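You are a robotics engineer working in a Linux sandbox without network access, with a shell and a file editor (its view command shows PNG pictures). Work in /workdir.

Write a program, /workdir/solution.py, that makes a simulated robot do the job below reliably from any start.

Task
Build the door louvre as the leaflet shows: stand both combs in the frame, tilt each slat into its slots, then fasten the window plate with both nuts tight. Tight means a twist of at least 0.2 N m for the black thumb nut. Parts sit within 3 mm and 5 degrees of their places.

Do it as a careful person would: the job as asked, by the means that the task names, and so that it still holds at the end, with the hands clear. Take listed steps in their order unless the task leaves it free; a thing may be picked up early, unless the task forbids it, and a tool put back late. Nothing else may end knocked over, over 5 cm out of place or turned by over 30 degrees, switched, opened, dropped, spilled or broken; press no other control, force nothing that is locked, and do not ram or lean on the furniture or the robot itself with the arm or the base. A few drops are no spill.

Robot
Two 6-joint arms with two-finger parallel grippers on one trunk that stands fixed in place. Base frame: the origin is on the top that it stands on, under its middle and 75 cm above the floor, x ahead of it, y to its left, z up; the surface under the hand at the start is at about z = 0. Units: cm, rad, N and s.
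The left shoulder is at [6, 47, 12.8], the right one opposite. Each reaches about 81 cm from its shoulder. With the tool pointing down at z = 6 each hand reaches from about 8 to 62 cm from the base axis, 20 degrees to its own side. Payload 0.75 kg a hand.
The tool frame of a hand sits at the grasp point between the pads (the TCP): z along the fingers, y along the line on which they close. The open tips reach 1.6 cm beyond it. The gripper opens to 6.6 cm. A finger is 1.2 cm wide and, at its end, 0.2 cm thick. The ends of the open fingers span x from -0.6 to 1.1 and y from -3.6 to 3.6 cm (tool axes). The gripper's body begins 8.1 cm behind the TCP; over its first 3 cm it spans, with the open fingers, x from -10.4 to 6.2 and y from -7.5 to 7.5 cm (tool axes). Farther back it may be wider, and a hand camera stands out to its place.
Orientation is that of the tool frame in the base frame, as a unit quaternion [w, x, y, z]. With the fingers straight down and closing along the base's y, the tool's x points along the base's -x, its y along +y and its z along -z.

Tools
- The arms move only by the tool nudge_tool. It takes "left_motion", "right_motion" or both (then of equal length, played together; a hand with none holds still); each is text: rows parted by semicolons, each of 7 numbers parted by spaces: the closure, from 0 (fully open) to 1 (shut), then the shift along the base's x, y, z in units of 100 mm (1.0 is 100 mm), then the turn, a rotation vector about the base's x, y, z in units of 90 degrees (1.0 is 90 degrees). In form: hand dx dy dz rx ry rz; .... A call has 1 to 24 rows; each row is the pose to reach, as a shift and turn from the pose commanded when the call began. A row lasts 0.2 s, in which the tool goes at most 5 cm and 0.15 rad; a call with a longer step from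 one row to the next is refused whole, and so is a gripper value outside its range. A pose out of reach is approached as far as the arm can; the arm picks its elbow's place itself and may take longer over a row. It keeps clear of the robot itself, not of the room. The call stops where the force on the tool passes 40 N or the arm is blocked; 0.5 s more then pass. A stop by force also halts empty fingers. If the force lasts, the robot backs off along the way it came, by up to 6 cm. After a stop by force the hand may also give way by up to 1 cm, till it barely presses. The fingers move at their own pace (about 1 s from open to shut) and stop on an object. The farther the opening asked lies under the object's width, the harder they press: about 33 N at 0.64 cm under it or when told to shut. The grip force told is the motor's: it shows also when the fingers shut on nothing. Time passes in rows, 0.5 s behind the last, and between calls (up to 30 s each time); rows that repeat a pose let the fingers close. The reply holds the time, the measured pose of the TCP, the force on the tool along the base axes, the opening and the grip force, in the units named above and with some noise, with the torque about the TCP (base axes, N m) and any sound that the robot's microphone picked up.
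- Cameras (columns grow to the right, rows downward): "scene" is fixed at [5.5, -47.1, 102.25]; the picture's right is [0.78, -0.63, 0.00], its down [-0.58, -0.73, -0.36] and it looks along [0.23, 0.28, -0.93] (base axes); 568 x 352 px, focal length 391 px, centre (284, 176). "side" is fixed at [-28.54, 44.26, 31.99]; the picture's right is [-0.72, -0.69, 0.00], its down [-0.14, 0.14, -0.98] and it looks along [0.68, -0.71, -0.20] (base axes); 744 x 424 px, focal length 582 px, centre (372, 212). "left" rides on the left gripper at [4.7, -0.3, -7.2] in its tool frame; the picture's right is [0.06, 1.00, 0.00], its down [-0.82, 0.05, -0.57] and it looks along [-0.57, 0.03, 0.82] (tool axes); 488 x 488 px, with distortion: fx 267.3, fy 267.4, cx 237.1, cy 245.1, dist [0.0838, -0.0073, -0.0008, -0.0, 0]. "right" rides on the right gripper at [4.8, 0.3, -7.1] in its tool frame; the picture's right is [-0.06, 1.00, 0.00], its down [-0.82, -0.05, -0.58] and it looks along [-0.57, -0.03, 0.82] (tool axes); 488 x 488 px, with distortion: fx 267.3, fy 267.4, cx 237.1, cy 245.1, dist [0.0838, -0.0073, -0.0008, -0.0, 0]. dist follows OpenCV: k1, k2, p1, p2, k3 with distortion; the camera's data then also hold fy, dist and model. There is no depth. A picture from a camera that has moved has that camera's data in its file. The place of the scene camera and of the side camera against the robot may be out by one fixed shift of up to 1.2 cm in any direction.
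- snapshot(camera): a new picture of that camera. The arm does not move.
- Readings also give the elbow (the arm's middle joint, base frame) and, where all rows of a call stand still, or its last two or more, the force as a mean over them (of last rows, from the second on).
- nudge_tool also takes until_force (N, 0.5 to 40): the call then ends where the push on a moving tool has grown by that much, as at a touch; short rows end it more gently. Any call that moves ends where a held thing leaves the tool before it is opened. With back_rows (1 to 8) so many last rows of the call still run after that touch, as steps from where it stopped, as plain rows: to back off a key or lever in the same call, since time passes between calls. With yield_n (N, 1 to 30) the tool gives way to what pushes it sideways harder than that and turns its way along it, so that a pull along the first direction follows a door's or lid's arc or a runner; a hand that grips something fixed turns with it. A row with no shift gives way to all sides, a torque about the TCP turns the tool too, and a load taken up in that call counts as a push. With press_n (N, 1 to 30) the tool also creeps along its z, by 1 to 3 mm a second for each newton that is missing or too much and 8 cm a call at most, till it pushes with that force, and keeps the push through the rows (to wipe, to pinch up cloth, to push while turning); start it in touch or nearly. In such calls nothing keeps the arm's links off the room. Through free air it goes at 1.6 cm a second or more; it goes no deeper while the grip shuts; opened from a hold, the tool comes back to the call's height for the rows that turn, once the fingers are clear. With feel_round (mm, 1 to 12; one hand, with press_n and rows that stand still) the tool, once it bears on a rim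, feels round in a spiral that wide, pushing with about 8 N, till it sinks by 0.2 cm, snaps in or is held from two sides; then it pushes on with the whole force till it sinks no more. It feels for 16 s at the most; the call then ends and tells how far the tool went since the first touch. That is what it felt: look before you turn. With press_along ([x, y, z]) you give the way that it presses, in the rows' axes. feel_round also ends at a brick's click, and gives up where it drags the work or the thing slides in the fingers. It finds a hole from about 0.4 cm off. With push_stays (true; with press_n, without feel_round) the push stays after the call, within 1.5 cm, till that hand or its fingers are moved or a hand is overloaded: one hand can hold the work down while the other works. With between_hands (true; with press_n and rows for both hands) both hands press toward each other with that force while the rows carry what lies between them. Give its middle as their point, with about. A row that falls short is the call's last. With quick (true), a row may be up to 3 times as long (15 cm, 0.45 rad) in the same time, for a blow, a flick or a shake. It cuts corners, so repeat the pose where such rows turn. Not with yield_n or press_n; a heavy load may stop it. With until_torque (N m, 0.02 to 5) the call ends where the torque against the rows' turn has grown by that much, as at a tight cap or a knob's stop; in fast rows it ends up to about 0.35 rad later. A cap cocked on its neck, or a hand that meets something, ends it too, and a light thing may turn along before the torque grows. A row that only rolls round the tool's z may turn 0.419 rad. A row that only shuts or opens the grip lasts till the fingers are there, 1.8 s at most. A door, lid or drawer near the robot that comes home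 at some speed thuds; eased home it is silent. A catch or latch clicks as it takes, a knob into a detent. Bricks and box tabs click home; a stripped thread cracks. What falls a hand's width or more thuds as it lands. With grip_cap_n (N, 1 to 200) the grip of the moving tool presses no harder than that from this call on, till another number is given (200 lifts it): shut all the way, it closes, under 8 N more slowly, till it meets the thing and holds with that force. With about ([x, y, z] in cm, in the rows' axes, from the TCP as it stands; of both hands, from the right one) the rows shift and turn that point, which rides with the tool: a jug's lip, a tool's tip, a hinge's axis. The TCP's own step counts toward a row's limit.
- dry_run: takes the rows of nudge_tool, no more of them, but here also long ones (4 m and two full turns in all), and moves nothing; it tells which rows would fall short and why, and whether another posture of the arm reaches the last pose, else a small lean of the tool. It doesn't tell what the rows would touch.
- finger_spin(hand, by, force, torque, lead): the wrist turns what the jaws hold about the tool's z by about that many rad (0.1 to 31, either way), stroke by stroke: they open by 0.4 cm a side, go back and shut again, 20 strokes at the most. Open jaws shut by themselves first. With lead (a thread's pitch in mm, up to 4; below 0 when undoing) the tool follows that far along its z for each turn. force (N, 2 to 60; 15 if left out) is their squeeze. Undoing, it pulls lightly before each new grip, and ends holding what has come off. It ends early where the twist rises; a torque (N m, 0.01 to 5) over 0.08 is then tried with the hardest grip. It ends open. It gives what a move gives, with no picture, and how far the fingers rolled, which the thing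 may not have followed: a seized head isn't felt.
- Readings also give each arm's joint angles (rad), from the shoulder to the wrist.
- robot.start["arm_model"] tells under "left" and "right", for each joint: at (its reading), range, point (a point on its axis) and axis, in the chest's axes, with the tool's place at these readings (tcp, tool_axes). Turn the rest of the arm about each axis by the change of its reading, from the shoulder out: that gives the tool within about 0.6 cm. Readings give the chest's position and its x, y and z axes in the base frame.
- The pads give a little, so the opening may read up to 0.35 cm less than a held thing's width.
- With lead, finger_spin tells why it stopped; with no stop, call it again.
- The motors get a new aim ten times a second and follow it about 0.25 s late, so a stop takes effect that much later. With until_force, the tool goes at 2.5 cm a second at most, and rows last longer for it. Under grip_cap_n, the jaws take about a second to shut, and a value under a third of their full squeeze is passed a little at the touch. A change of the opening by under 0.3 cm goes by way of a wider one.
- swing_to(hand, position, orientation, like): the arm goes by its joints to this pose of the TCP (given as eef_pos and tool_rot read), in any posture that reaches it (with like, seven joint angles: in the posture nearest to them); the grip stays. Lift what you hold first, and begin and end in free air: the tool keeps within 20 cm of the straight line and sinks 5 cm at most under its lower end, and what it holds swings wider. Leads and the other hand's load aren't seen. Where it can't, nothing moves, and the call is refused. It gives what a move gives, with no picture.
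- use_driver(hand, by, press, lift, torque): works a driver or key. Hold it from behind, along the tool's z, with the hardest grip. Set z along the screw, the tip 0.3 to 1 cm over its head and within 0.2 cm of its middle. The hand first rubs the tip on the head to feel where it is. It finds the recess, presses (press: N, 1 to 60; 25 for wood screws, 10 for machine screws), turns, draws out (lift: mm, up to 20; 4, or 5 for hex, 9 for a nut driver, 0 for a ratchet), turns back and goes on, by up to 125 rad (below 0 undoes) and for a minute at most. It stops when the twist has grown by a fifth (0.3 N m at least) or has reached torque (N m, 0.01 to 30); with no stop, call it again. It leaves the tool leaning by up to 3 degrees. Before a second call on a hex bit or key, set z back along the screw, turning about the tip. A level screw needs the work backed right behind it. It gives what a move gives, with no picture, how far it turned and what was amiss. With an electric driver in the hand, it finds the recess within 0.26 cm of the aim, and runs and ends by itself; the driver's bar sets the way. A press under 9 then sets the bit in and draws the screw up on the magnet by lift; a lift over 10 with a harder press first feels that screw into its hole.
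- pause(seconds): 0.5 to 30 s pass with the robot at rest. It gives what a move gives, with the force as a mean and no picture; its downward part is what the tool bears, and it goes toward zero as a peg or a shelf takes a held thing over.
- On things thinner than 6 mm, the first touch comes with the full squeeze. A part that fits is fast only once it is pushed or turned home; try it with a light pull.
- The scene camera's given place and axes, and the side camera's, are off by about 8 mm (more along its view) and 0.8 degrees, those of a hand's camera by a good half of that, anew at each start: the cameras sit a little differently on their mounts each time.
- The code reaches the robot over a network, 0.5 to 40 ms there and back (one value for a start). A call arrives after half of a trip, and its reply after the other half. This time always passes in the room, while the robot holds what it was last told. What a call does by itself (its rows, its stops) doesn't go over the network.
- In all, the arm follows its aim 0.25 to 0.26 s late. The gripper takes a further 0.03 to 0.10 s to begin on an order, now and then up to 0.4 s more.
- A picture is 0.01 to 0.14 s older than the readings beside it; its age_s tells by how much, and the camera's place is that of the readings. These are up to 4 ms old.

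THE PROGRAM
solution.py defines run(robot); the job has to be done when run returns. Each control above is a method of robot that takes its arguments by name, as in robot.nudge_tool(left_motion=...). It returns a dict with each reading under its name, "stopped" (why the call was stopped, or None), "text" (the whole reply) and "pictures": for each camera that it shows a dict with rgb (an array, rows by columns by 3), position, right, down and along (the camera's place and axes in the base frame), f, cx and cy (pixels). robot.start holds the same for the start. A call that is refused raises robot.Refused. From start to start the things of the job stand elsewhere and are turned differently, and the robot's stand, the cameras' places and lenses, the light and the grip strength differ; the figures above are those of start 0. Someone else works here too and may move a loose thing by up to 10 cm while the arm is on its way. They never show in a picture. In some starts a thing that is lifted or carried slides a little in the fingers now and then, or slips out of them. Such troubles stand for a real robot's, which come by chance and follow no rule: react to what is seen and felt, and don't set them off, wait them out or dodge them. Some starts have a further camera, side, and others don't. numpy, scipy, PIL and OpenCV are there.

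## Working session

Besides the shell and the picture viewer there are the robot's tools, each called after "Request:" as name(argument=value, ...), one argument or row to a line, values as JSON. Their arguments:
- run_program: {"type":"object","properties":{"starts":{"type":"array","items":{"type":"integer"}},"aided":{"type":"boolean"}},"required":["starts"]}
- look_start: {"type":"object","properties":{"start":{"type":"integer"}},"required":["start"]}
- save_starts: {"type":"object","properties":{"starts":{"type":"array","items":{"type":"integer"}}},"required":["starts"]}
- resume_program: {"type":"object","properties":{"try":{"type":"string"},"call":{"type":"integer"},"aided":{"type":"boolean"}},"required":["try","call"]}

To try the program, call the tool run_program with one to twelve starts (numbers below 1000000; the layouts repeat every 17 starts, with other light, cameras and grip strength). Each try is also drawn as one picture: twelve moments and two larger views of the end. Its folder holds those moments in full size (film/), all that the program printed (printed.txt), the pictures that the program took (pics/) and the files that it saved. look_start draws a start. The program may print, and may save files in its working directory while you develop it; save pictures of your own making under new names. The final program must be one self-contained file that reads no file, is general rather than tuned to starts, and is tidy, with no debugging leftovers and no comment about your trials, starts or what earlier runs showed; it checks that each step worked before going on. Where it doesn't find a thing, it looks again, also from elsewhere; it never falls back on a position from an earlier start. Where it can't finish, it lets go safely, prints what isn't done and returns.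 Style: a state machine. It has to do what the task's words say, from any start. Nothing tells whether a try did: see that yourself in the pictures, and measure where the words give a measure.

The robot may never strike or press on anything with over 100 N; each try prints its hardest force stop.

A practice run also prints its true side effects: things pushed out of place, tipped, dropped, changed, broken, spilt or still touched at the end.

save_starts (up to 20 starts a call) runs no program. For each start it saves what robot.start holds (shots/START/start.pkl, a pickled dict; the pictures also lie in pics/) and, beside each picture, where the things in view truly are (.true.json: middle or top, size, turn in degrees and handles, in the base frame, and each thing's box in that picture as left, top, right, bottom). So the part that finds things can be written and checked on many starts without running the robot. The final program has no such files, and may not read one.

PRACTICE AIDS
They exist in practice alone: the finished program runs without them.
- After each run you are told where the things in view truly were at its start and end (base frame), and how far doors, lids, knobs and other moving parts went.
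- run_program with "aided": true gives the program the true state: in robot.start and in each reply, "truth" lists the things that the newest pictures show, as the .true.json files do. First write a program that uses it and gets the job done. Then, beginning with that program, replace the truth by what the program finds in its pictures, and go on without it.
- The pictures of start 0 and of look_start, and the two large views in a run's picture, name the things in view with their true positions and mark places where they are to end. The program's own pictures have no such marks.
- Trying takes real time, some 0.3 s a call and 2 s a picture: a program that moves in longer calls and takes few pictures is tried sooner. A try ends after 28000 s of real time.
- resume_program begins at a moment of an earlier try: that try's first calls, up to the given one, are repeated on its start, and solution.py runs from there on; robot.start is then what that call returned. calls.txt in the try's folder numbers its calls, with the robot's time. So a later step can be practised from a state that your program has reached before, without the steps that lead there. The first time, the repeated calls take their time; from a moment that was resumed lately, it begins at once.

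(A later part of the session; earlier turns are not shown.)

Request:
run_program(
  starts=[0],
  aided=true,
)

```text
start 0: the program ran to its end; ended at 181 s after 150 calls; force stops 1, the hardest at 40 N; side effects: none; picture: runs/006_start0/film.png
truly, at the start (base frame, cm): comb plate middle [25.0, -24.5, 2.9], turned -90.0 degrees; comb plate middle [36.2, -59.0, 2.9], turned 0.0 degrees; louvre slat middle [43.6, -6.5, 2.8], turned -90.0 degrees; louvre slat middle [29.8, -6.5, 2.8], turned -90.0 degrees; louvre slat middle [43.6, -0.3, 2.8], turned -90.0 degrees; louvre slat middle [29.8, -0.3, 2.8], turned -90.0 degrees; louvre slat middle [43.6, 5.9, 2.8], turned -90.0 degrees; louvre slat middle [29.8, 5.9, 2.8], turned -90.0 degrees; louvre slat middle [43.6, 12.1, 2.8], turned -90.0 degrees; louvre slat middle [29.8, 12.1, 2.8], turned -90.0 degrees; louvre slat middle [31.2, -24.5, 2.8], turned 0.0 degrees; small window plate middle [36.2, -47.3, 2.8], turned 0.0 degrees; black thumb nut middle [17.2, -10.4, 0.8], turned 161.0 degrees; black thumb nut middle [18.9, -15.1, 0.8], turned -77.0 degrees; louvre frame middle [42.4, -24.5, 4.3], turned -90.0 degrees; green kitting board middle [36.2, -24.5, 1.4], turned -90.0 degrees
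truly, at the end (base frame, cm): comb plate middle [47.2, -24.5, 3.8], turned -90.0 degrees; comb plate middle [37.0, -24.4, 6.0], turned -87.0 degrees; louvre slat middle [43.6, -6.5, 2.8], turned -90.0 degrees; louvre slat middle [29.8, -6.5, 2.8], turned -90.0 degrees; louvre slat middle [43.6, -0.3, 2.8], turned -90.0 degrees; louvre slat middle [29.8, -0.3, 2.8], turned -90.0 degrees; louvre slat middle [43.6, 5.9, 2.8], turned -90.0 degrees; louvre slat middle [38.7, -19.4, 1.6], turned -159.0 degrees; louvre slat middle [43.6, 12.1, 2.8], turned -90.0 degrees; louvre slat middle [29.8, 12.1, 2.8], turned -90.0 degrees; louvre slat middle [31.2, -24.5, 2.8], turned 0.0 degrees; small window plate middle [36.2, -47.3, 2.8], turned 0.0 degrees; black thumb nut middle [17.2, -10.4, 0.8], turned 161.0 degrees; black thumb nut middle [18.9, -15.1, 0.8], turned -77.0 degrees; louvre frame middle [42.4, -24.5, 4.3], turned -90.0 degrees; green kitting board middle [36.2, -24.5, 1.4], turned -90.0 degrees
 2.3  3.2 -0.3] w 0.09 32.4
143 173.6 in 0.3     right err [-0.44  0.17 -0.05 -0.17  0.43  0.31] F [2.3 4.3 0.7] w 0.09 32.6
144 174.5 in 0.0     right err [-0.42  0.31  0.2   0.19  0.17  0.57] F [2.  5.2 2. ] w 0.09 33.0
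    look right slat 0.58 301 [ 0.04  0.01 -0.03 -0.1  -0.16 -0.02]
    seat [-0.41  0.35 -0.12  0.19  0.54  0.23]
146 176.6 open       right err [-0.4   0.34  0.16  0.4   0.18  0.6 ] F [ 0.3  0.7 -0.2] w 0.77 0.1
    look right slat 0.71 855 [-0.02  0.02  0.01  0.06  0.08  0.07]
    meas slat_done 0.14 13 [ 0.14  0.    0.04 -0.04  0.11 -0.44] sd [0.1  0.11 0.14 1.44 1.05 1.19]
    truth [ 42.4  -20.58   4.46] [{'name': 'louvre slat', 'centre': [43.6, -6.5, 2.8], 'size': [3.6, 10.7, 0.2], 'yaw': -90.0, 'tilt': 0, 'foot_top_z': [2.7, 2.9]}, {'name': 'louvre slat', 'centre': [29.8, -6.5, 2.8], 'size': [3.6, 10.7, 0.2], 'yaw': -90.0, 'tilt': 0, 'foot_top_z': [2.7, 2.9]}, {'name': 'louvre slat', 'centre': [43.6, -0.3, 2.8], 'size': [3.6, 10.7, 0.2], 'yaw': -90.0, 'tilt': 0, 'foot_top_z': [2.7, 2.9]}, {'name': 'louvre slat', 'centre': [29.8, -0.3, 2.8], 'size': [3.6, 10.7, 0.2], 'yaw': -90.0, 'tilt': 0, 'foot_top_z': [2.7, 2.9]}, {'name': 'louvre slat', 'centre': [43.6, 5.9, 2.8], 'size': [3.6, 10.7, 0.2], 'yaw': -90.0, 'tilt': 0, 'foot_top_z': [2.7, 2.9]}, {'name': 'louvre slat', 'centre': [38.7, -19.4, 1.6], 'size': [3.6, 10.7, 0.2], 'yaw': -159.0, 'tilt': 6, 'foot_top_z': [1.2, 2.1]}, {'name': 'louvre slat', 'centre': [43.6, 12.1, 2.8], 'size': [3.6, 10.7, 0.2], 'yaw': -90.0, 'tilt': 0, 'foot_top_z': [2.7, 2.9]}, {'name': 'louvre slat', 'centre': [29.8, 12.1, 2.8], 'size': [3.6, 10.7, 0.2], 'yaw': -90.0, 'tilt': 0, 'foot_top_z': [2.7, 2.9]}, {'name': 'louvre slat', 'centre': [31.2, -24.5, 2.8], 'size': [3.6, 10.7, 0.2], 'yaw': 0.0, 'tilt': 0, 'foot_top_z': [2.7, 2.9]}]
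{'swing_to': 1.80680251121521, 'nudge_tool': 224.31042766571045, 'snapshot': 59.120980978012085} 299.8534879684448 180.6
[[-4.52  0.    5.13]
 [ 6.47 -4.38 11.92]
 [-4.59 -4.2   9.99]
 [ 0.52 -9.62  3.46]
 [ 1.4  -3.06  4.06]
 [-6.18  0.    5.75]] [[  9.56   0.     4.08]
 [ -6.99  -2.87  10.05]
 [ 39.76  -4.     7.12]
 [-17.51  -2.01   3.01]
 [-27.01  -1.85   2.42]
 [ 16.17   0.     5.82]]
[-0.01 -0.   -0.    0.08 -0.02  0.04  0.    0.   -0.   -0.   -0.    0.   -1.5  -0.67  0.03 -0.   -0.   -0.01  0.2  -0.09 -0.55 -0.01  0.   -0.  ] [-0.    0.    0.    0.01  0.01 -0.01  0.    0.   -0.    0.   -0.    0.    0.31 -0.06  0.12  0.   -0.   -0.   -0.24  0.16 -0.11 -0.01 -0.    0.01]
```

```bash
cd /workdir; ls runs
```

```text
002_start2
003_start0
004_start0
005_start14
005_start8
006_start0
```

```bash
cd /workdir; cut -c1-190 runs/006_start0/printed.txt | grep -v truth
```

```text
True
0.978912319644839 [ 0.42  0.76  0.44  4.82  0.66 -2.34]
True
0.9461713419257013 [ 0.1  -0.08  0.26 -0.32 -0.06  0.2 ]
anchor 1.4 [ 0.04 -0.07 -0.54  0.46  0.34  0.  ] clock: 1.4
left_eef_pos: [34.63, 6.68, 22.77]
left_tool_rot: [-0.01, 0.004, 1.0, 0.014]
left_force: 
anchor 2.1 [ 0.02  0.03 -0.25 -0.23  0.11  0.  ] clock: 2.1
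left_eef_pos: [34.63, 6.68, 22.75]
left_tool_rot: [-0.01, 0.004, 1.0, 0.015]
left_force: 
  3   3.6 tour       left err [-0.2   0.28 -1.08  1.06  0.97  0.08] F [ 2.7 -2.5 -0.4] w 6.6 0.0
    look left tour 0.97 686 [-0.    0.03  0.1   0.07  0.02 -0.36]
  4   3.6 tour       right err [-0.18 -0.17 -0.99 -0.7   1.12  0.22] F [ 0.2 -0.4 -0.5] w 6.6 0.0
    look right tour 0.96 956 [-0.02  0.01  0.01 -0.08  0.13  0.07]
  6   7.1 tour       left err [ 0.08 -0.03 -0.01  0.38 -0.25 -0.23] F [ 1.4 -3.4  0.7] w 6.6 0.1
    look left tour 0.91 2147 [-0.12 -0.    0.1  -0.32 -0.29  0.58]
  7   7.1 tour       right err [-0.04 -0.03  0.23 -0.    0.05  0.27] F [ 3.1  0.6 -0.7] w 6.6 0.0
    look right tour 0.94 1229 [ 0.1  -0.06  0.06  0.33 -0.15 -0.45]
  9  11.4 tour       left err [-0.28  0.08 -0.26  0.19  0.7  -0.41] F [-1.8  2.7 -0.3] w 6.6 0.1
    look left tour 0.96 998 [-0.03 -0.01 -0.01 -0.03  0.04  0.14]
 10  11.4 tour       right err [ 0.09  0.04 -0.09 -0.06 -0.25  0.19] F [-2.3 -1.5 -1. ] w 6.6 0.1
    look right tour 0.98 1423 [-0.19  0.11  0.02  0.49  0.32 -0.11]
 12  13.4 over       right err [-0.06  0.21  0.09  0.25  0.2  -0.63] F [1.7 1.8 0.9] w 6.6 0.0
    look right over 0.99 1013 [-0.05 -0.05 -0.   -0.16  0.04  0.21]
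    meas over 0.99 259 [ 0.01 -0.01 -0.01  0.01 -0.09 -0.14] sd [0.01 0.01 0.02 0.29 0.13 0.06]
 14  15.5 down       right err [-0.02 -0.24 -0.12 -0.56 -0.13  0.27] F [1.5 0.  1.4] w 5.8 0.0
 15  16.3 down fix   right err [ 0.08  0.15  0.15  0.26 -0.13  0.19] F [-0.6  0.2 -1.8] w 5.8 0.1
 16  17.0 down fix   right err [-0.08 -0.06 -0.05  0.1   0.03  0.27] F [-0.3  0.8  1.4] w 5.8 0.0
 17  17.7 down fix   right err [-0.07 -0.07 -0.09 -0.23  0.35 -0.21] F [-2.2 -1.7 -0.5] w 5.8 0.1
 18  18.4 down fix   right err [ 0.08  0.11  0.08  0.42 -0.14 -0.29] F [ 2.2  0.5 -0.4] w 5.8 0.1
 19  19.9 shut       right err [ 0.05  0.08  0.13  0.26 -0.14 -0.21] F [ 2.5  1.6 -0.3] w 4.28 32.8
 20  21.4 lift       right err [-0.11 -0.03 -0.13  0.15  0.09  0.64] F [ 0.   0.4 -2.6] w 4.28 33.4
    look right lift 0.99 500 [-0.06  0.06 -0.04  0.16  0.02  0.02]
    meas held 0.91 265 [ 0.02  0.07 -0.    0.59 -0.16  0.12] sd [0.01 0.01 0.01 0.48 0.09 0.05]
 23  27.9 relay      right err [-0.05 -0.   -0.2  -0.13  0.67  0.05] F [0.2 0.8 1.1] w 4.28 32.7
 23  27.9 relay      left err [ 0.09  0.05 -0.24  0.76  0.42  0.45] F [0.  0.3 1.9] w 6.0 0.1
    look right relay 0.82 519 [ 0.18 -0.01  0.1   0.04  0.16  0.12]
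    meas relay_give 0.91 239 [  0.    -0.02   0.02   0.42 -12.72  -0.45] sd [0.01 0.01 0.02 0.52 0.11 0.12]
    look left relay 0.85 771 [-0.15  0.01  0.12  0.01  0.2   0.11]
    taker sees 0.96 167 [ 0.14  0.02  0.17 -0.5  -0.39  0.13]
 26  30.5 reach      left err [-0.03 -0.03  0.17 -0.5   0.13 -0.1 ] F [-3.   3.5  1.6] w 6.0 0.1
 27  31.3 reach fix  left err [-0.11  0.02 -0.14  0.18 -0.22 -0.34] F [ 2.1 -3.9 -1.7] w 6.0 0.1
 28  32.0 reach fix  left err [-0.09  0.01 -0.18  0.34  0.34 -0.26] F [ 1.5 -1.8 -2. ] w 6.0 0.1
 29  32.7 reach fix  left err [ 0.08 -0.01 -0.   -0.28 -0.07  0.36] F [ 2.6 -3.2 -2. ] w 6.0 0.1
 30  33.4 reach fix  left err [-0.06  0.   -0.13  0.25  0.26 -0.02] F [-0.4  0.3 -0.8] w 6.0 0.1
    look right relay 0.90 498 [ 0.02 -0.01  0.05 -0.08 -0.12 -0.02]
 32  35.1 shut       left err [-0.08 -0.01  0.04  0.22  0.01 -0.24] F [-0.2 -1.2  1.1] w 4.28 33.0
 32  35.1 shut       right err [ 0.02 -0.09 -0.29 -0.22  0.75 -0.2 ] F [-0.5  1.9  1.2] w 4.28 32.9
 33  36.4 open       left err [-0.06 -0.02  0.08  0.22  0.01 -0.24] F [ 0.6 -0.7 -0.5] w 4.28 32.8
 34  38.0 back       right err [ 0.12  0.06  0.03  0.01 -0.24 -0.25] F [ 2.5  1.2 -1.7] w 5.98 0.1
 34  38.0 back       left err [-0.04 -0.02  0.1   0.22  0.01 -0.23] F [ 0.7 -0.6  0. ] w 4.28 33.0
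    look right relay 0.86 784 [-0.04 -0.03  0.02 -0.01 -0.14  0.04]
    meas relay_after 0.93 211 [-0.06  0.02  0.01 -0.68 -0.09  0.1 ] sd [0.01 0.01 0.04 0.91 0.21 0.07]
    in hand [-0.1   0.12  0.06  0.94  0.07  0.1 ]
 36  43.1 vee        left err [-0.02 -0.01 -0.27  0.12  0.19 -0.2 ] F [ 2.6 -2.5 -2.3] w 4.28 32.9
 36  43.1 vee        right err [ 0.01 -0.08  0.21  0.14 -0.03 -0.36] F [-1.5 -2.6 -1.6] w 2.48 0.0
    look left vee 0.96 333 [-0.06  0.03 -0.05  0.12  0.02 -0.03]
    meas vee_give 0.94 203 [ 0.07  0.09  0.23 -0.67  0.42 -0.01] sd [0.01 0.01 0.02 0.63 0.14 0.07]
    look right vee 0.77 728 [-0.07 -0.12 -0.04  0.18  0.23  0.03]
    taker sees 0.95 126 [ 0.03  0.04 -0.11  0.46 -0.09 -0.01]
 39  45.7 reach      right err [ 0.21  0.03  0.1   0.05 -0.3   0.18] F [-0.5  0.7  1.5] w 2.48 0.1
 40  46.5 reach fix  right err [ 0.05 -0.04 -0.01 -0.18  0.04  0.18] F [2.  2.7 0.8] w 2.48 0.0
 41  47.2 reach fix  right err [-0.   -0.01 -0.05 -0.06  0.04  0.18] F [3.3 2.5 0.4] w 2.48 0.1
    look left vee 0.96 337 [-0.04  0.03 -0.04  0.06  0.    0.09]
 43  48.4 shut       right err [-0.1   0.08 -0.06  0.05  0.15 -0.05] F [1.7 2.7 1.2] w 0.24 32.8
 43  48.4 shut       left err [-0.11 -0.01 -0.19  0.11  0.02 -0.2 ] F [ 0.2 -3.1 -1.3] w 4.28 32.5
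 44  49.3 open       right err [-0.08  0.06 -0.06  0.05  0.04  0.06] F [ 2.   2.4 -0.2] w 0.24 33.0
 45  50.8 back       left err [ 0.07  0.02  0.21  0.12 -0.43  0.23] F [ 2.1 -2.8 -1.9] w 5.98 0.0
 45  50.8 back       right err [-0.09  0.04 -0.06  0.05  0.04  0.06] F [ 2.4  2.  -0.4] w 0.24 33.1
    look left vee 0.90 678 [ 0.01  0.02  0.02  0.03 -0.05  0.04]
    meas vee_after 0.98 171 [-0.03 -0.02  0.08  0.06  0.37 -0.01] sd [0.02 0.01 0.05 0.95 0.28 0.11]
    in hand [ 0.03 -0.16 -0.11 -0.01 -0.28 -0.41]
 48  60.0 pre        right err [ 0.03  0.02 -0.03  0.08 -0.08 -0.28] F [ 0.2 -0.5  0.6] w 0.24 32.9
    look right comb 0.90 316 [ 0.03  0.11  0.01  0.22 -0.06  0.01]
 50  61.9 in 3.0     right err [-0.15  0.01 -0.01  0.02 -0.05  0.16] F [0.2 0.5 1.7] w 0.24 33.3
 51  63.0 in 2.0     right err [-0.14 -0.03 -0.08  0.02 -0.05  0.15] F [0.1 0.7 0.4] w 0.24 33.1
 52  64.0 in 1.0     right err [-0.15 -0.03 -0.01  0.01 -0.05  0.14] F [0.4 1.6 0.3] w 0.24 33.0
 53  65.1 in 0.0     right err [-0.13 -0.02 -0.04  0.   -0.05  0.12] F [-1.  -1.1  2.3] w 0.24 33.3
 54  65.8 in -0.3    right err [-0.12 -0.02  0.25  0.   -0.05  0.12] F [-4.9 -1.6  3. ] w 0.24 33.0
    look right comb 0.93 230 [ 0.01 -0.05 -0.01 -0.1  -0.1   0.02]
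    seat [ 0.02 -0.05  0.12  0.06  0.13 -0.01]
 56  67.8 open       right err [-0.08  0.01 -0.04  0.17 -0.23  0.13] F [ 0.   0.2 -0.2] w 2.02 0.0
    look right comb 0.88 753 [-0.01 -0.05  0.   -0.26  0.01  0.01]
    meas comb_done 0.95 297 [ 0.07  0.05 -0.08 -1.06  0.44 -0.45] sd [0.03 0.08 0.06 0.63 0.44 0.56]
 61  76.2 over       right err [-0.1   0.03  0.1  -0.17 -0.19  0.08] F [ 3.2 -0.4  0.3] w 6.6 0.0
    look right over 0.97 368 [ 0.04 -0.06  0.02  0.05  0.16  0.21]
    meas over 0.97 254 [-0.01  0.02 -0.01  0.01 -0.03 -0.07] sd [0.01 0.01 0.02 0.29 0.14 0.06]
 63  78.2 down       right err [-0.06  0.02 -0.07  0.09 -0.02  0.08] F [0.4 0.3 1.2] w 5.8 0.1
 64  79.1 down fix   right err [ 0.14  0.03 -0.03 -0.14  0.1   0.08] F [-3.   0.2  0.7] w 5.8 0.0
 65  79.8 down fix   right err [-0.02  0.1  -0.06  0.09  0.32 -0.03] F [ 2.8 -0.5 -0.9] w 5.8 0.1
 66  80.5 down fix   right err [-0.08 -0.01 -0.04  0.33 -0.03 -0.03] F [ 2.1 -0.9 -0.9] w 5.8 0.0
 67  81.3 down fix   right err [ 0.07 -0.04  0.13  0.33 -0.26 -0.03] F [-1.2 -0.4 -1.9] w 5.8 0.0
 68  82.7 shut       right err [ 0.17 -0.08  0.15 -0.02 -0.37  0.08] F [ 1.1 -1.5  0.1] w 4.28 32.6
 69  84.0 lift       right err [-0.06  0.08 -0.08  0.02 -0.08 -0.27] F [ 0.2  0.3 -2. ] w 4.28 33.2
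    look right lift 0.99 74 [ 0.03 -0.03 -0.05  0.07  0.02  0.11]
    meas held 0.95 272 [ 0.01 -0.08 -0.04  0.46 -0.16  0.09] sd [0.01 0.01 0.01 0.51 0.09 0.05]
 71  89.2 relay      right err [-0.11  0.02 -0.27 -0.24  0.38  0.16] F [-0.1 -0.2  0.4] w 4.28 32.8
 71  89.2 relay      left err [-0.21 -0.09 -0.4   0.48  0.02 -0.45] F [ 0.  -0.4  1.3] w 5.98 0.1
    look right relay 0.83 458 [ 0.03 -0.02  0.03  0.01 -0.07 -0.01]
    meas relay_give 0.91 240 [ 0.01 -0.01 -0.06 -0.1  -4.1   0.14] sd [0.01 0.01 0.02 0.57 0.11 0.07]
    look left relay 0.86 800 [0.02 0.02 0.02 0.13 0.01 0.1 ]
    taker sees 0.99 169 [ 0.03 -0.01  0.23 -0.43  0.13 -0.03]
 74  91.9 reach      left err [ 0.04  0.01  0.16 -0.29  0.23  0.05] F [-1.4  3.3  0.6] w 5.98 0.1
 75  92.7 reach fix  left err [ 0.01  0.    0.03 -0.05  0.12 -0.19] F [-2.6  3.9  1. ] w 5.98 0.0
    look right relay 0.89 466 [ 0.02 -0.01  0.02 -0.   -0.03 -0.  ]
 77  94.6 shut       left err [ 0.02 -0.06 -0.04  0.04  0.28 -0.03] F [-1.4  4.7  0.4] w 4.28 33.1
 77  94.6 shut       right err [-0.13 -0.01 -0.34 -0.41  0.54  0.16] F [-0.5 -1.2  0.4] w 4.28 32.7
 78  95.6 open       left err [-0.02 -0.06 -0.11  0.27  0.09 -0.18] F [-1.5  3.7  0.1] w 4.28 33.2
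 79  97.1 back       right err [ 0.08  0.03  0.24  0.52 -0.34 -0.01] F [ 2.1  0.9 -1.9] w 5.98 0.0
 79  97.1 back       left err [-0.01 -0.08 -0.1   0.27  0.09 -0.18] F [-1.8  2.5  0.7] w 4.28 33.0
    look right relay 0.85 765 [-0.03 -0.    0.01 -0.02  0.07  0.11]
    meas relay_after 0.86 189 [-0.04  0.01 -0.02 -0.16 -0.24  0.01] sd [0.02 0.01 0.04 0.94 0.21 0.08]
    in hand [ 0.08  0.04 -0.03  0.34  0.21  0.14]
 81 102.2 vee        left err [ 0.05  0.11 -0.34  0.42  0.06  0.13] F [ 2.1 -3.8 -2.9] w 4.28 32.6
 81 102.2 vee        right err [ 0.05  0.06  0.19  0.35 -0.27 -0.25] F [-0.6 -3.  -2.1] w 2.48 0.0
    look left vee 0.92 387 [-0.08  0.04 -0.03 -0.06  0.04 -0.05]
    meas vee_give 0.93 199 [ 0.06  0.01  0.22 -1.06  0.53 -0.06] sd [0.01 0.01 0.02 0.62 0.14 0.07]
    look right vee 0.79 783 [-0.04 -0.02  0.02 -0.03  0.11 -0.05]
    taker sees 0.98 130 [ 0.01  0.04 -0.1   0.49 -0.09 -0.  ]
 84 104.9 reach      right err [ 0.07 -0.03  0.13 -0.06  0.2   0.12] F [0.2 0.  0.6] w 2.48 0.1
 85 105.6 reach fix  right err [ 0.04 -0.02 -0.07  0.06 -0.15  0.11] F [2.1 2.1 0.6] w 2.48 0.1
 86 106.3 reach fix  right err [-0.11 -0.03 -0.06  0.05  0.08 -0.  ] F [-2.3 -2.7 -1.7] w 2.48 0.0
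 87 107.3 reach fix  right err [ 0.    0.05  0.06  0.06 -0.04  0.  ] F [-1.3 -3.5 -1.2] w 2.48 0.0
 88 108.0 reach fix  right err [-0.03 -0.02 -0.12 -0.18  0.08 -0.12] F [0.4 0.1 2. ] w 2.48 0.0
    look left vee 0.91 391 [-0.06  0.01 -0.03 -0.04  0.04 -0.07]
 90 109.4 shut       right err [-0.1  -0.01 -0.15 -0.18  0.07 -0.12] F [-0.7  0.8  0.8] w 0.24 33.0
 90 109.4 shut       left err [-0.1   0.09 -0.28  0.41  0.05 -0.03] F [ 1.9 -3.6 -4.3] w 4.28 33.3
 91 110.3 open       right err [-0.12 -0.1  -0.18 -0.41  0.07 -0.12] F [-0.2 -0.8  0.7] w 0.24 33.0
 92 112.0 back       left err [ 0.05 -0.04  0.18  0.03 -0.16  0.  ] F [ 2.4 -2.2 -2.4] w 5.98 0.0
 92 112.0 back       right err [-0.11 -0.11 -0.2  -0.41  0.07 -0.12] F [ 0.1 -0.1  0.3] w 0.24 32.6
    look left vee 0.89 800 [-0.18  0.02 -0.05 -0.15  0.41 -0.05]
    meas vee_after 0.98 169 [ 0.   -0.03  0.15 -0.32  0.59  0.01] sd [0.02 0.01 0.05 0.93 0.28 0.11]
    in hand [ 0.05 -0.15 -0.17  0.13 -0.09 -0.55]
 95 121.3 pre        right err [-0.02  0.09 -0.02  0.22  0.02 -0.21] F [-0.1  0.7 -1. ] w 0.24 32.7
 96 122.0 pre fix    right err [ 0.09 -0.11 -0.1  -0.26 -0.14 -0.05] F [-0.9  0.2 -0.5] w 0.24 33.6
 97 122.7 pre fix    right err [-0.12  0.03  0.01 -0.1   0.18  0.12] F [ 0.5  0.2 -2.9] w 0.24 33.2
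 98 123.5 pre fix    right err [-0.06  0.04  0.03  0.06  0.02  0.28] F [ 1.1  0.3 -2.8] w 0.24 33.1
 99 124.2 pre fix    right err [ 0.1   0.11  0.08  0.22 -0.47  0.12] F [ 0.  -0.1 -0.4] w 0.24 32.7
    look right comb 0.88 439 [ 0.04 -0.03  0.02 -0.12 -0.03 -0.01]
101 126.0 in 3.0     right err [ 0.04 -0.06  0.12  0.22 -0.15 -0.23] F [-0.9 -0.8  3.2] w 0.24 33.1
102 127.2 in 2.0     right err [ 0.13  0.01  0.27  0.21 -0.32 -0.41] F [-0.8 -0.2  5. ] w 0.24 32.8
103 128.3 in 1.0     right err [ 0.13  0.03  1.13  0.28 -0.89 -0.09] F [-6.3 -4.1 20. ] w 0.24 33.2
104 129.8 in 0.0     right err [ 0.21  0.05  2.09  1.01 -1.14 -0.25] F [-12.1  -8.6  36.9] w 0.24 33.2
  STOP 105 clock: 130.4
left_eef_pos: [27.83, 12.34, 18.44]
left_tool_rot: [-0.039, -0.033, 0.999, -0.015]
left_force: [0.5, -1.6, -0.1]
left_ft_torque: [-0.01, -0.04, 0.03]
left_gripper_width: 5.98
left_grasp_force: 0.1
left_joint angles: [0.969, 0.187, 0.0, 1.478, 0.082, 1.494, 1.026]
left_elbow: [12.51, 37.6, 41.22]
right_eef_pos: [37.95, -24.65, 7.6]
right_tool_rot: [0.006, 0.711, 0.702, 0.02]
right_force: [0.1, 0.8, 3.4]
right_ft_torque: [0.07, 0.03, -0.06]
right_gripper_width: 0.24
right_grasp_force: 32.5
right_joint angles: [0.613, 0.187, 0.0, 1.855, -0.003, 1.058, 2.197]
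right_elbow: [15.28, -40.39, 41.2]
right joints allow a turn about the tool's z of: [0.873, -5.236]
chest position: [-0.0, 0.0, 12.8]
chest axes: [[1.0, 0.0001, 0.0001], [-0.0001, 1.0, 0.0], [-0.0001, 0.0, 1.0]]
stops so far: 1, the hardest at 40 N
stopped in row 1 (right hand): the force on the tool passed its limit at 40 N (the readings are from after the stop); the commanded pose is now the measured one
105 130.4 in -0.3    right err [ 0.21  0.06  2.44  0.93 -1.22 -0.34] F [0.1 0.8 3.4] w 0.24 32.5
    look right comb 0.85 299 [ 0.03 -0.02  0.03 -0.12 -0.02 -0.06]
    seat [-0.06  2.13 -0.21  1.23 -0.34 -0.94]
107 131.7 open       right err [ 0.27  0.03  2.17  0.86 -1.31 -0.26] F [-0.1 -0.3 -0.2] w 2.04 0.1
    look right comb 0.69 827 [ 0.02  0.07  0.03  0.01 -0.12  0.02]
    meas comb_done 0.29 116 [-0.08  0.11 -0.13 -0.48  0.11 -0.04] sd [0.06 0.13 0.04 0.38 0.31 1.01]
112 138.3 over       left err [ 0.11  0.03 -0.62  0.98  0.28 -0.35] F [-3.4  3.9 -0.2] w 6.58 0.0
    look left over 0.99 591 [ 0.01  0.01  0.02 -0.07  0.02 -0.06]
    meas over 1.00 92 [ 0.02 -0.   -0.01 -0.    0.01 -0.03] sd [0.02 0.01 0.02 0.3  0.29 0.13]
114 140.2 down       left err [-0.05 -0.14 -0.12 -0.43  0.35  0.51] F [ 0.1 -0.5  1.5] w 4.98 0.1
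115 140.9 down fix   left err [-0.    0.28 -0.3   0.61  0.14 -0.18] F [ 3.  -4.1 -0.4] w 4.98 0.1
116 141.7 down fix   left err [-0.01 -0.09  0.07 -0.21 -0.1   0.18] F [ 0.8 -0.9 -1.9] w 4.98 0.0
117 142.4 down fix   left err [-0.08 -0.05  0.11 -0.19  0.13 -0.27] F [-2.3  2.5  0.2] w 4.98 0.0
118 143.1 down fix   left err [-0.11  0.12  0.    0.27  0.25 -0.38] F [-2.4  3.5  0.7] w 4.98 0.1
119 144.2 shut       left err [-0.06  0.08  0.02  0.15  0.13 -0.04] F [-1.5  2.2  0. ] w 3.49 33.6
120 145.6 lift       left err [-0.07  0.14 -0.2   0.16  0.04  0.16] F [-0.4  0.8 -1.1] w 3.49 32.3
    look left lift 1.00 418 [ 0.04  0.02 -0.    0.06 -0.14 -0.11]
    meas held 0.89 59 [ 0.02 -0.07 -0.01 -0.36  0.25 -0.8 ] sd [0.07 0.01 0.02 1.23 0.74 0.15]
122 150.7 vee        left err [-0.16  0.1   0.11 -0.18  0.04 -0.96] F [1.6 0.9 0.9] w 3.49 32.7
122 150.7 vee        right err [0.07 0.23 0.06 0.45 0.23 0.48] F [-0.6  1.3 -1.5] w 2.06 0.1
    look left vee 0.85 495 [ 0.03  0.02 -0.08 -0.07 -0.04  0.08]
    meas vee_give 0.97 64 [-0.1   0.01 -0.06 -0.7   0.11  0.09] sd [0.07 0.01 0.02 1.27 0.73 0.14]
    look right vee 0.63 787 [-0.    0.    0.02 -0.06 -0.03  0.  ]
    taker sees 0.99 88 [-0.    0.01  0.02  1.26 -0.34 -0.03]
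125 153.0 reach      right err [-0.05 -0.18 -0.09 -0.07 -0.19  0.47] F [-0.4 -0.2  0.8] w 2.06 0.1
126 153.7 reach fix  right err [-0.03 -0.06 -0.13 -0.12  0.15  0.  ] F [-0.3 -2.5 -1.4] w 2.06 0.0
127 154.5 reach fix  right err [ 0.01 -0.01 -0.01 -0.01  0.03  0.02] F [ 0.2  0.1 -1.8] w 2.06 0.1
    look left vee 0.84 466 [ 0.04 -0.02 -0.1  -0.06 -0.16  0.12]
129 155.6 shut       right err [ 0.06  0.    0.08 -0.09 -0.08 -0.22] F [ 0.8 -0.6 -0.2] w 0.09 32.3
129 155.6 shut       left err [-0.16  0.11 -0.01 -0.1   0.12 -0.89] F [1.3 2.2 1.4] w 3.49 33.3
130 156.5 open       right err [ 0.05  0.06  0.1   0.12 -0.2  -0.08] F [0.5 1.6 0. ] w 0.09 32.5
131 158.1 back       left err [ 0.01 -0.04 -0.09 -0.13  0.18 -0.16] F [ 2.5 -3.2 -1.8] w 5.19 0.0
131 158.1 back       right err [ 0.05  0.08  0.13  0.23 -0.2  -0.06] F [0.1 1.6 0.5] w 0.09 32.0
    look left vee 0.67 764 [-0.02 -0.02 -0.03 -0.06 -0.03 -0.08]
    meas vee_after 0.99 79 [ 0.01  0.06 -0.07 -0.32  0.   -0.03] sd [0.05 0.01 0.05 1.49 0.97 0.15]
    in hand [ 0.08  0.08  0.12  0.07  0.19 -0.32]
134 166.6 pre        right err [ 0.24  0.13  0.06  0.03 -0.17 -0.13] F [ 4.4  4.2 -0.2] w 0.09 32.8
135 167.3 pre fix    right err [ 0.22 -0.03 -0.05  0.03 -0.46  0.09] F [7.6 4.7 0.3] w 0.09 32.5
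136 168.1 pre fix    right err [ 0.18 -0.06  0.02 -0.12 -0.37  0.04] F [ 3.9  0.1 -1.2] w 0.09 32.8
137 168.8 pre fix    right err [ 0.16 -0.06  0.03  0.02 -0.35  0.05] F [ 4.  -0.1 -1.9] w 0.09 32.1
138 169.5 pre fix    right err [-0.58  0.3   0.06 -0.27  0.4   0.11] F [-3.2 -3.  -1.2] w 0.09 32.2
    look right slat 0.77 492 [ 0.08  0.03  0.04  0.1  -0.21 -0.1 ]
140 170.8 in 3.0     right err [-0.26  0.05 -0.24 -0.39  0.62  0.13] F [2.6 5.3 0. ] w 0.09 32.2
141 171.7 in 2.0     right err [-0.31  0.06 -0.23 -0.4   0.6   0.12] F [ 2.9  3.7 -0.4] w 0.09 32.7
142 172.6 in 1.0     right err [-0.29  0.   -0.21 -0.24  0.46  0.05] F [ 2.3  3.2 -0.3] w 0.09 32.4
143 173.6 in 0.3     right err [-0.44  0.17 -0.05 -0.17  0.43  0.31] F [2.3 4.3 0.7] w 0.09 32.6
144 174.5 in 0.0     right err [-0.42  0.31  0.2   0.19  0.17  0.57] F [2.  5.2 2. ] w 0.09 33.0
    look right slat 0.58 301 [ 0.04  0.01 -0.03 -0.1  -0.16 -0.02]
    seat [-0.41  0.35 -0.12  0.19  0.54  0.23]
146 176.6 open       right err [-0.4   0.34  0.16  0.4   0.18  0.6 ] F [ 0.3  0.7 -0.2] w 0.77 0.1
    look right slat 0.71 855 [-0.02  0.02  0.01  0.06  0.08  0.07]
    meas slat_done 0.14 13 [ 0.14  0.    0.04 -0.04  0.11 -0.44] sd [0.1  0.11 0.14 1.44 1.05 1.19]
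{'swing_to': 1.80680251121521, 'nudge_tool': 224.31042766571045, 'snapshot': 59.120980978012085} 299.8534879684448 180.6
[[-4.52  0.    5.13]
 [ 6.47 -4.38 11.92]
 [-4.59 -4.2   9.99]
 [ 0.52 -9.62  3.46]
 [ 1.4  -3.06  4.06]
 [-6.18  0.    5.75]] [[  9.56   0.     4.08]
 [ -6.99  -2.87  10.05]
 [ 39.76  -4.     7.12]
 [-17.51  -2.01   3.01]
 [-27.01  -1.85   2.42]
 [ 16.17   0.     5.82]]
[-0.01 -0.   -0.    0.08 -0.02  0.04  0.    0.   -0.   -0.   -0.    0.   -1.5  -0.67  0.03 -0.   -0.   -0.01  0.2  -0.09 -0.55 -0.01  0.   -0.  ] [-0.    0.    0.    0.01  0.01 -0.01  0.    
```

View /workdir/runs/006_start0/film.png

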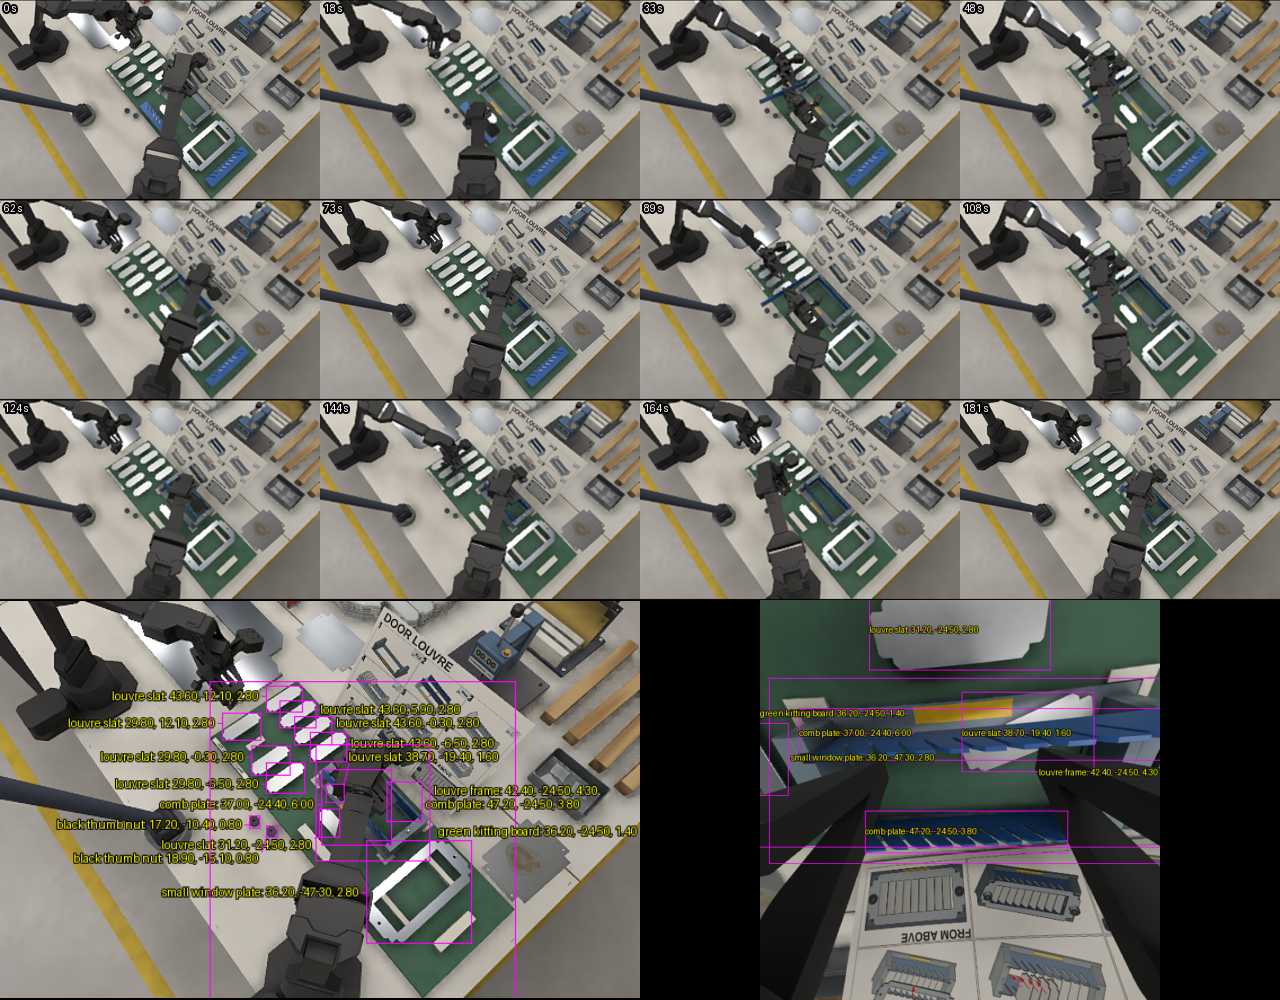

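```bash
cd /workdir/runs/006_start0; ls d*.jpg | tr '\n' ' '; python3 ../../dev/mont.py ../../v/a.png 0.7 3 d021*.jpg d024*.jpg d025*.jpg d031* d035* d042* d046* d049* d055* 2>&1; cat ../../dev/mont.py
```

```text
d004_tour.jpg d005_tour.jpg d007_tour.jpg d008_tour.jpg d010_tour.jpg d011_tour.jpg d013_over.jpg d021_held.jpg d024_relay_give.jpg d025_relay_take.jpg d031_relay_both.jpg d035_relay_after.jpg d037_vee_give.jpg d038_vee_take.jpg d042_vee_both.jpg d046_vee_after.jpg d049_comb_pre.jpg d055_comb_in.jpg d059_comb_done.jpg d062_over.jpg d070_held.jpg d072_relay_give.jpg d073_relay_take.jpg d076_relay_both.jpg d080_relay_after.jpg d082_vee_give.jpg d083_vee_take.jpg d089_vee_both.jpg d093_vee_after.jpg d100_comb_pre.jpg d106_comb_in.jpg d110_comb_done.jpg d113_over.jpg d121_held.jpg d123_vee_give.jpg d124_vee_take.jpg d128_vee_both.jpg d132_vee_after.jpg d139_slat_pre.jpg d145_slat_in.jpg d149_slat_done.jpg import sys,pickle,glob,cv2,numpy as np
def mont(ims,out,cols=3):
    h=max(i.shape[0] for i in ims); w=max(i.shape[1] for i in ims)
    ims=[cv2.copyMakeBorder(i,0,h-i.shape[0],0,w-i.shape[1],0) for i in ims]
    while len(ims)%cols: ims.append(ims[0]*0)
    cv2.imwrite(out,np.vstack([np.hstack(ims[i:i+cols]) for i in range(0,len(ims),cols)]))
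if __name__=='__main__':
    out=sys.argv[1]; sc=float(sys.argv[2]); cols=int(sys.argv[3]); ims=[]
    for f in sys.argv[4:]:
        if f.endswith('pkl'):
            d=pickle.load(open(f,'rb')); c=d['cam']; im=d['pictures'][c]['rgb'][:,:,::-1]
        else: im=cv2.imread(f); c='right' if ('right' in f or 'left' in f) else ''
        if c in('left','right'): im=im[::-1,::-1]
        im=cv2.resize(np.ascontiguousarray(im),None,fx=sc,fy=sc,interpolation=cv2.INTER_CUBIC)
        cv2.putText(im,f.split('/')[-1][:-4],(5,18),0,.55,(0,0,255),1)
        ims.append(im)
    mont(ims,out,cols)
```

View /workdir/v/a.png

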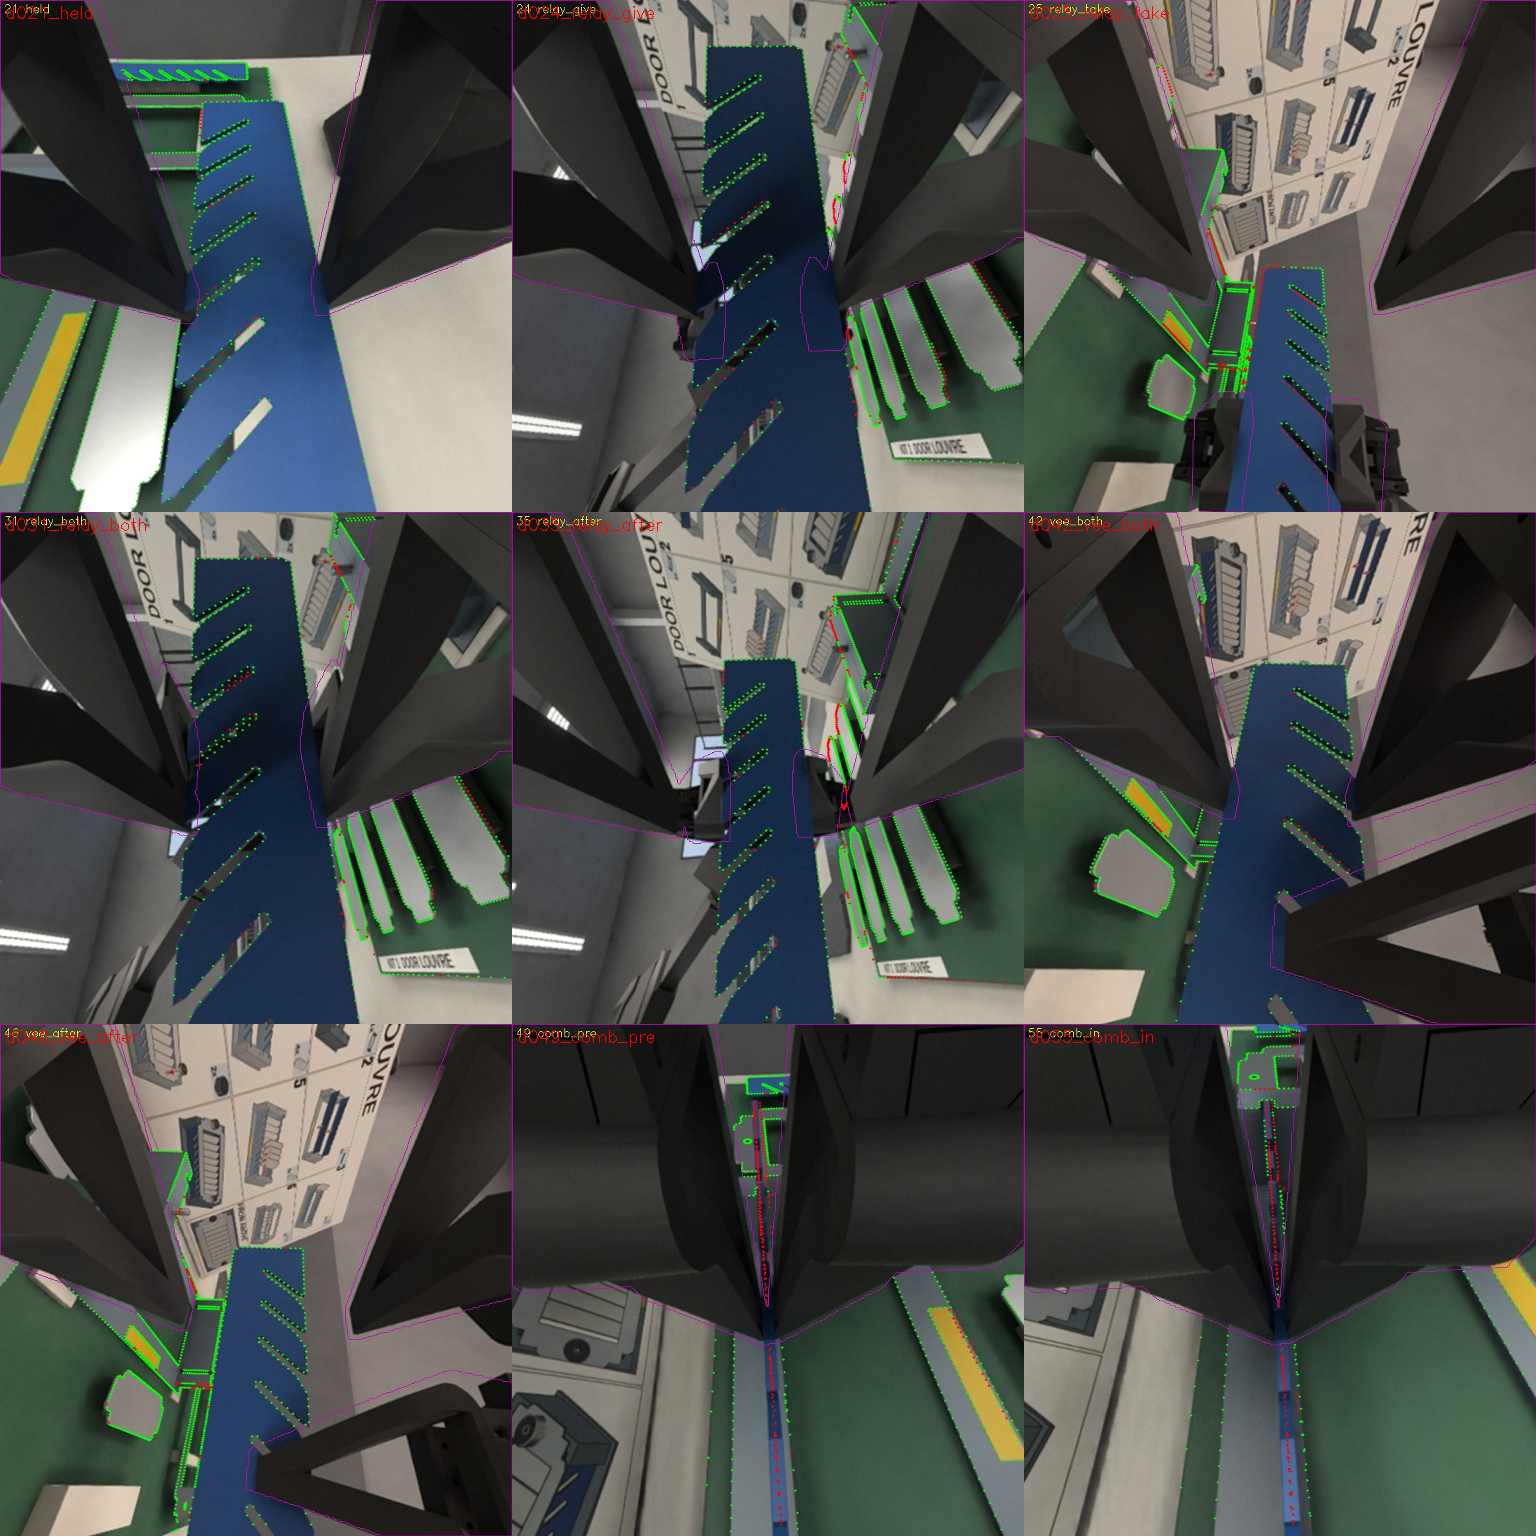

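```bash
cd /workdir/runs/006_start0; python3 ../../dev/mont.py ../../v/b.png 0.7 3 d059* d100* d106* d110* d121* d123* d128* d132* d139*
```

```text
(no output)
```

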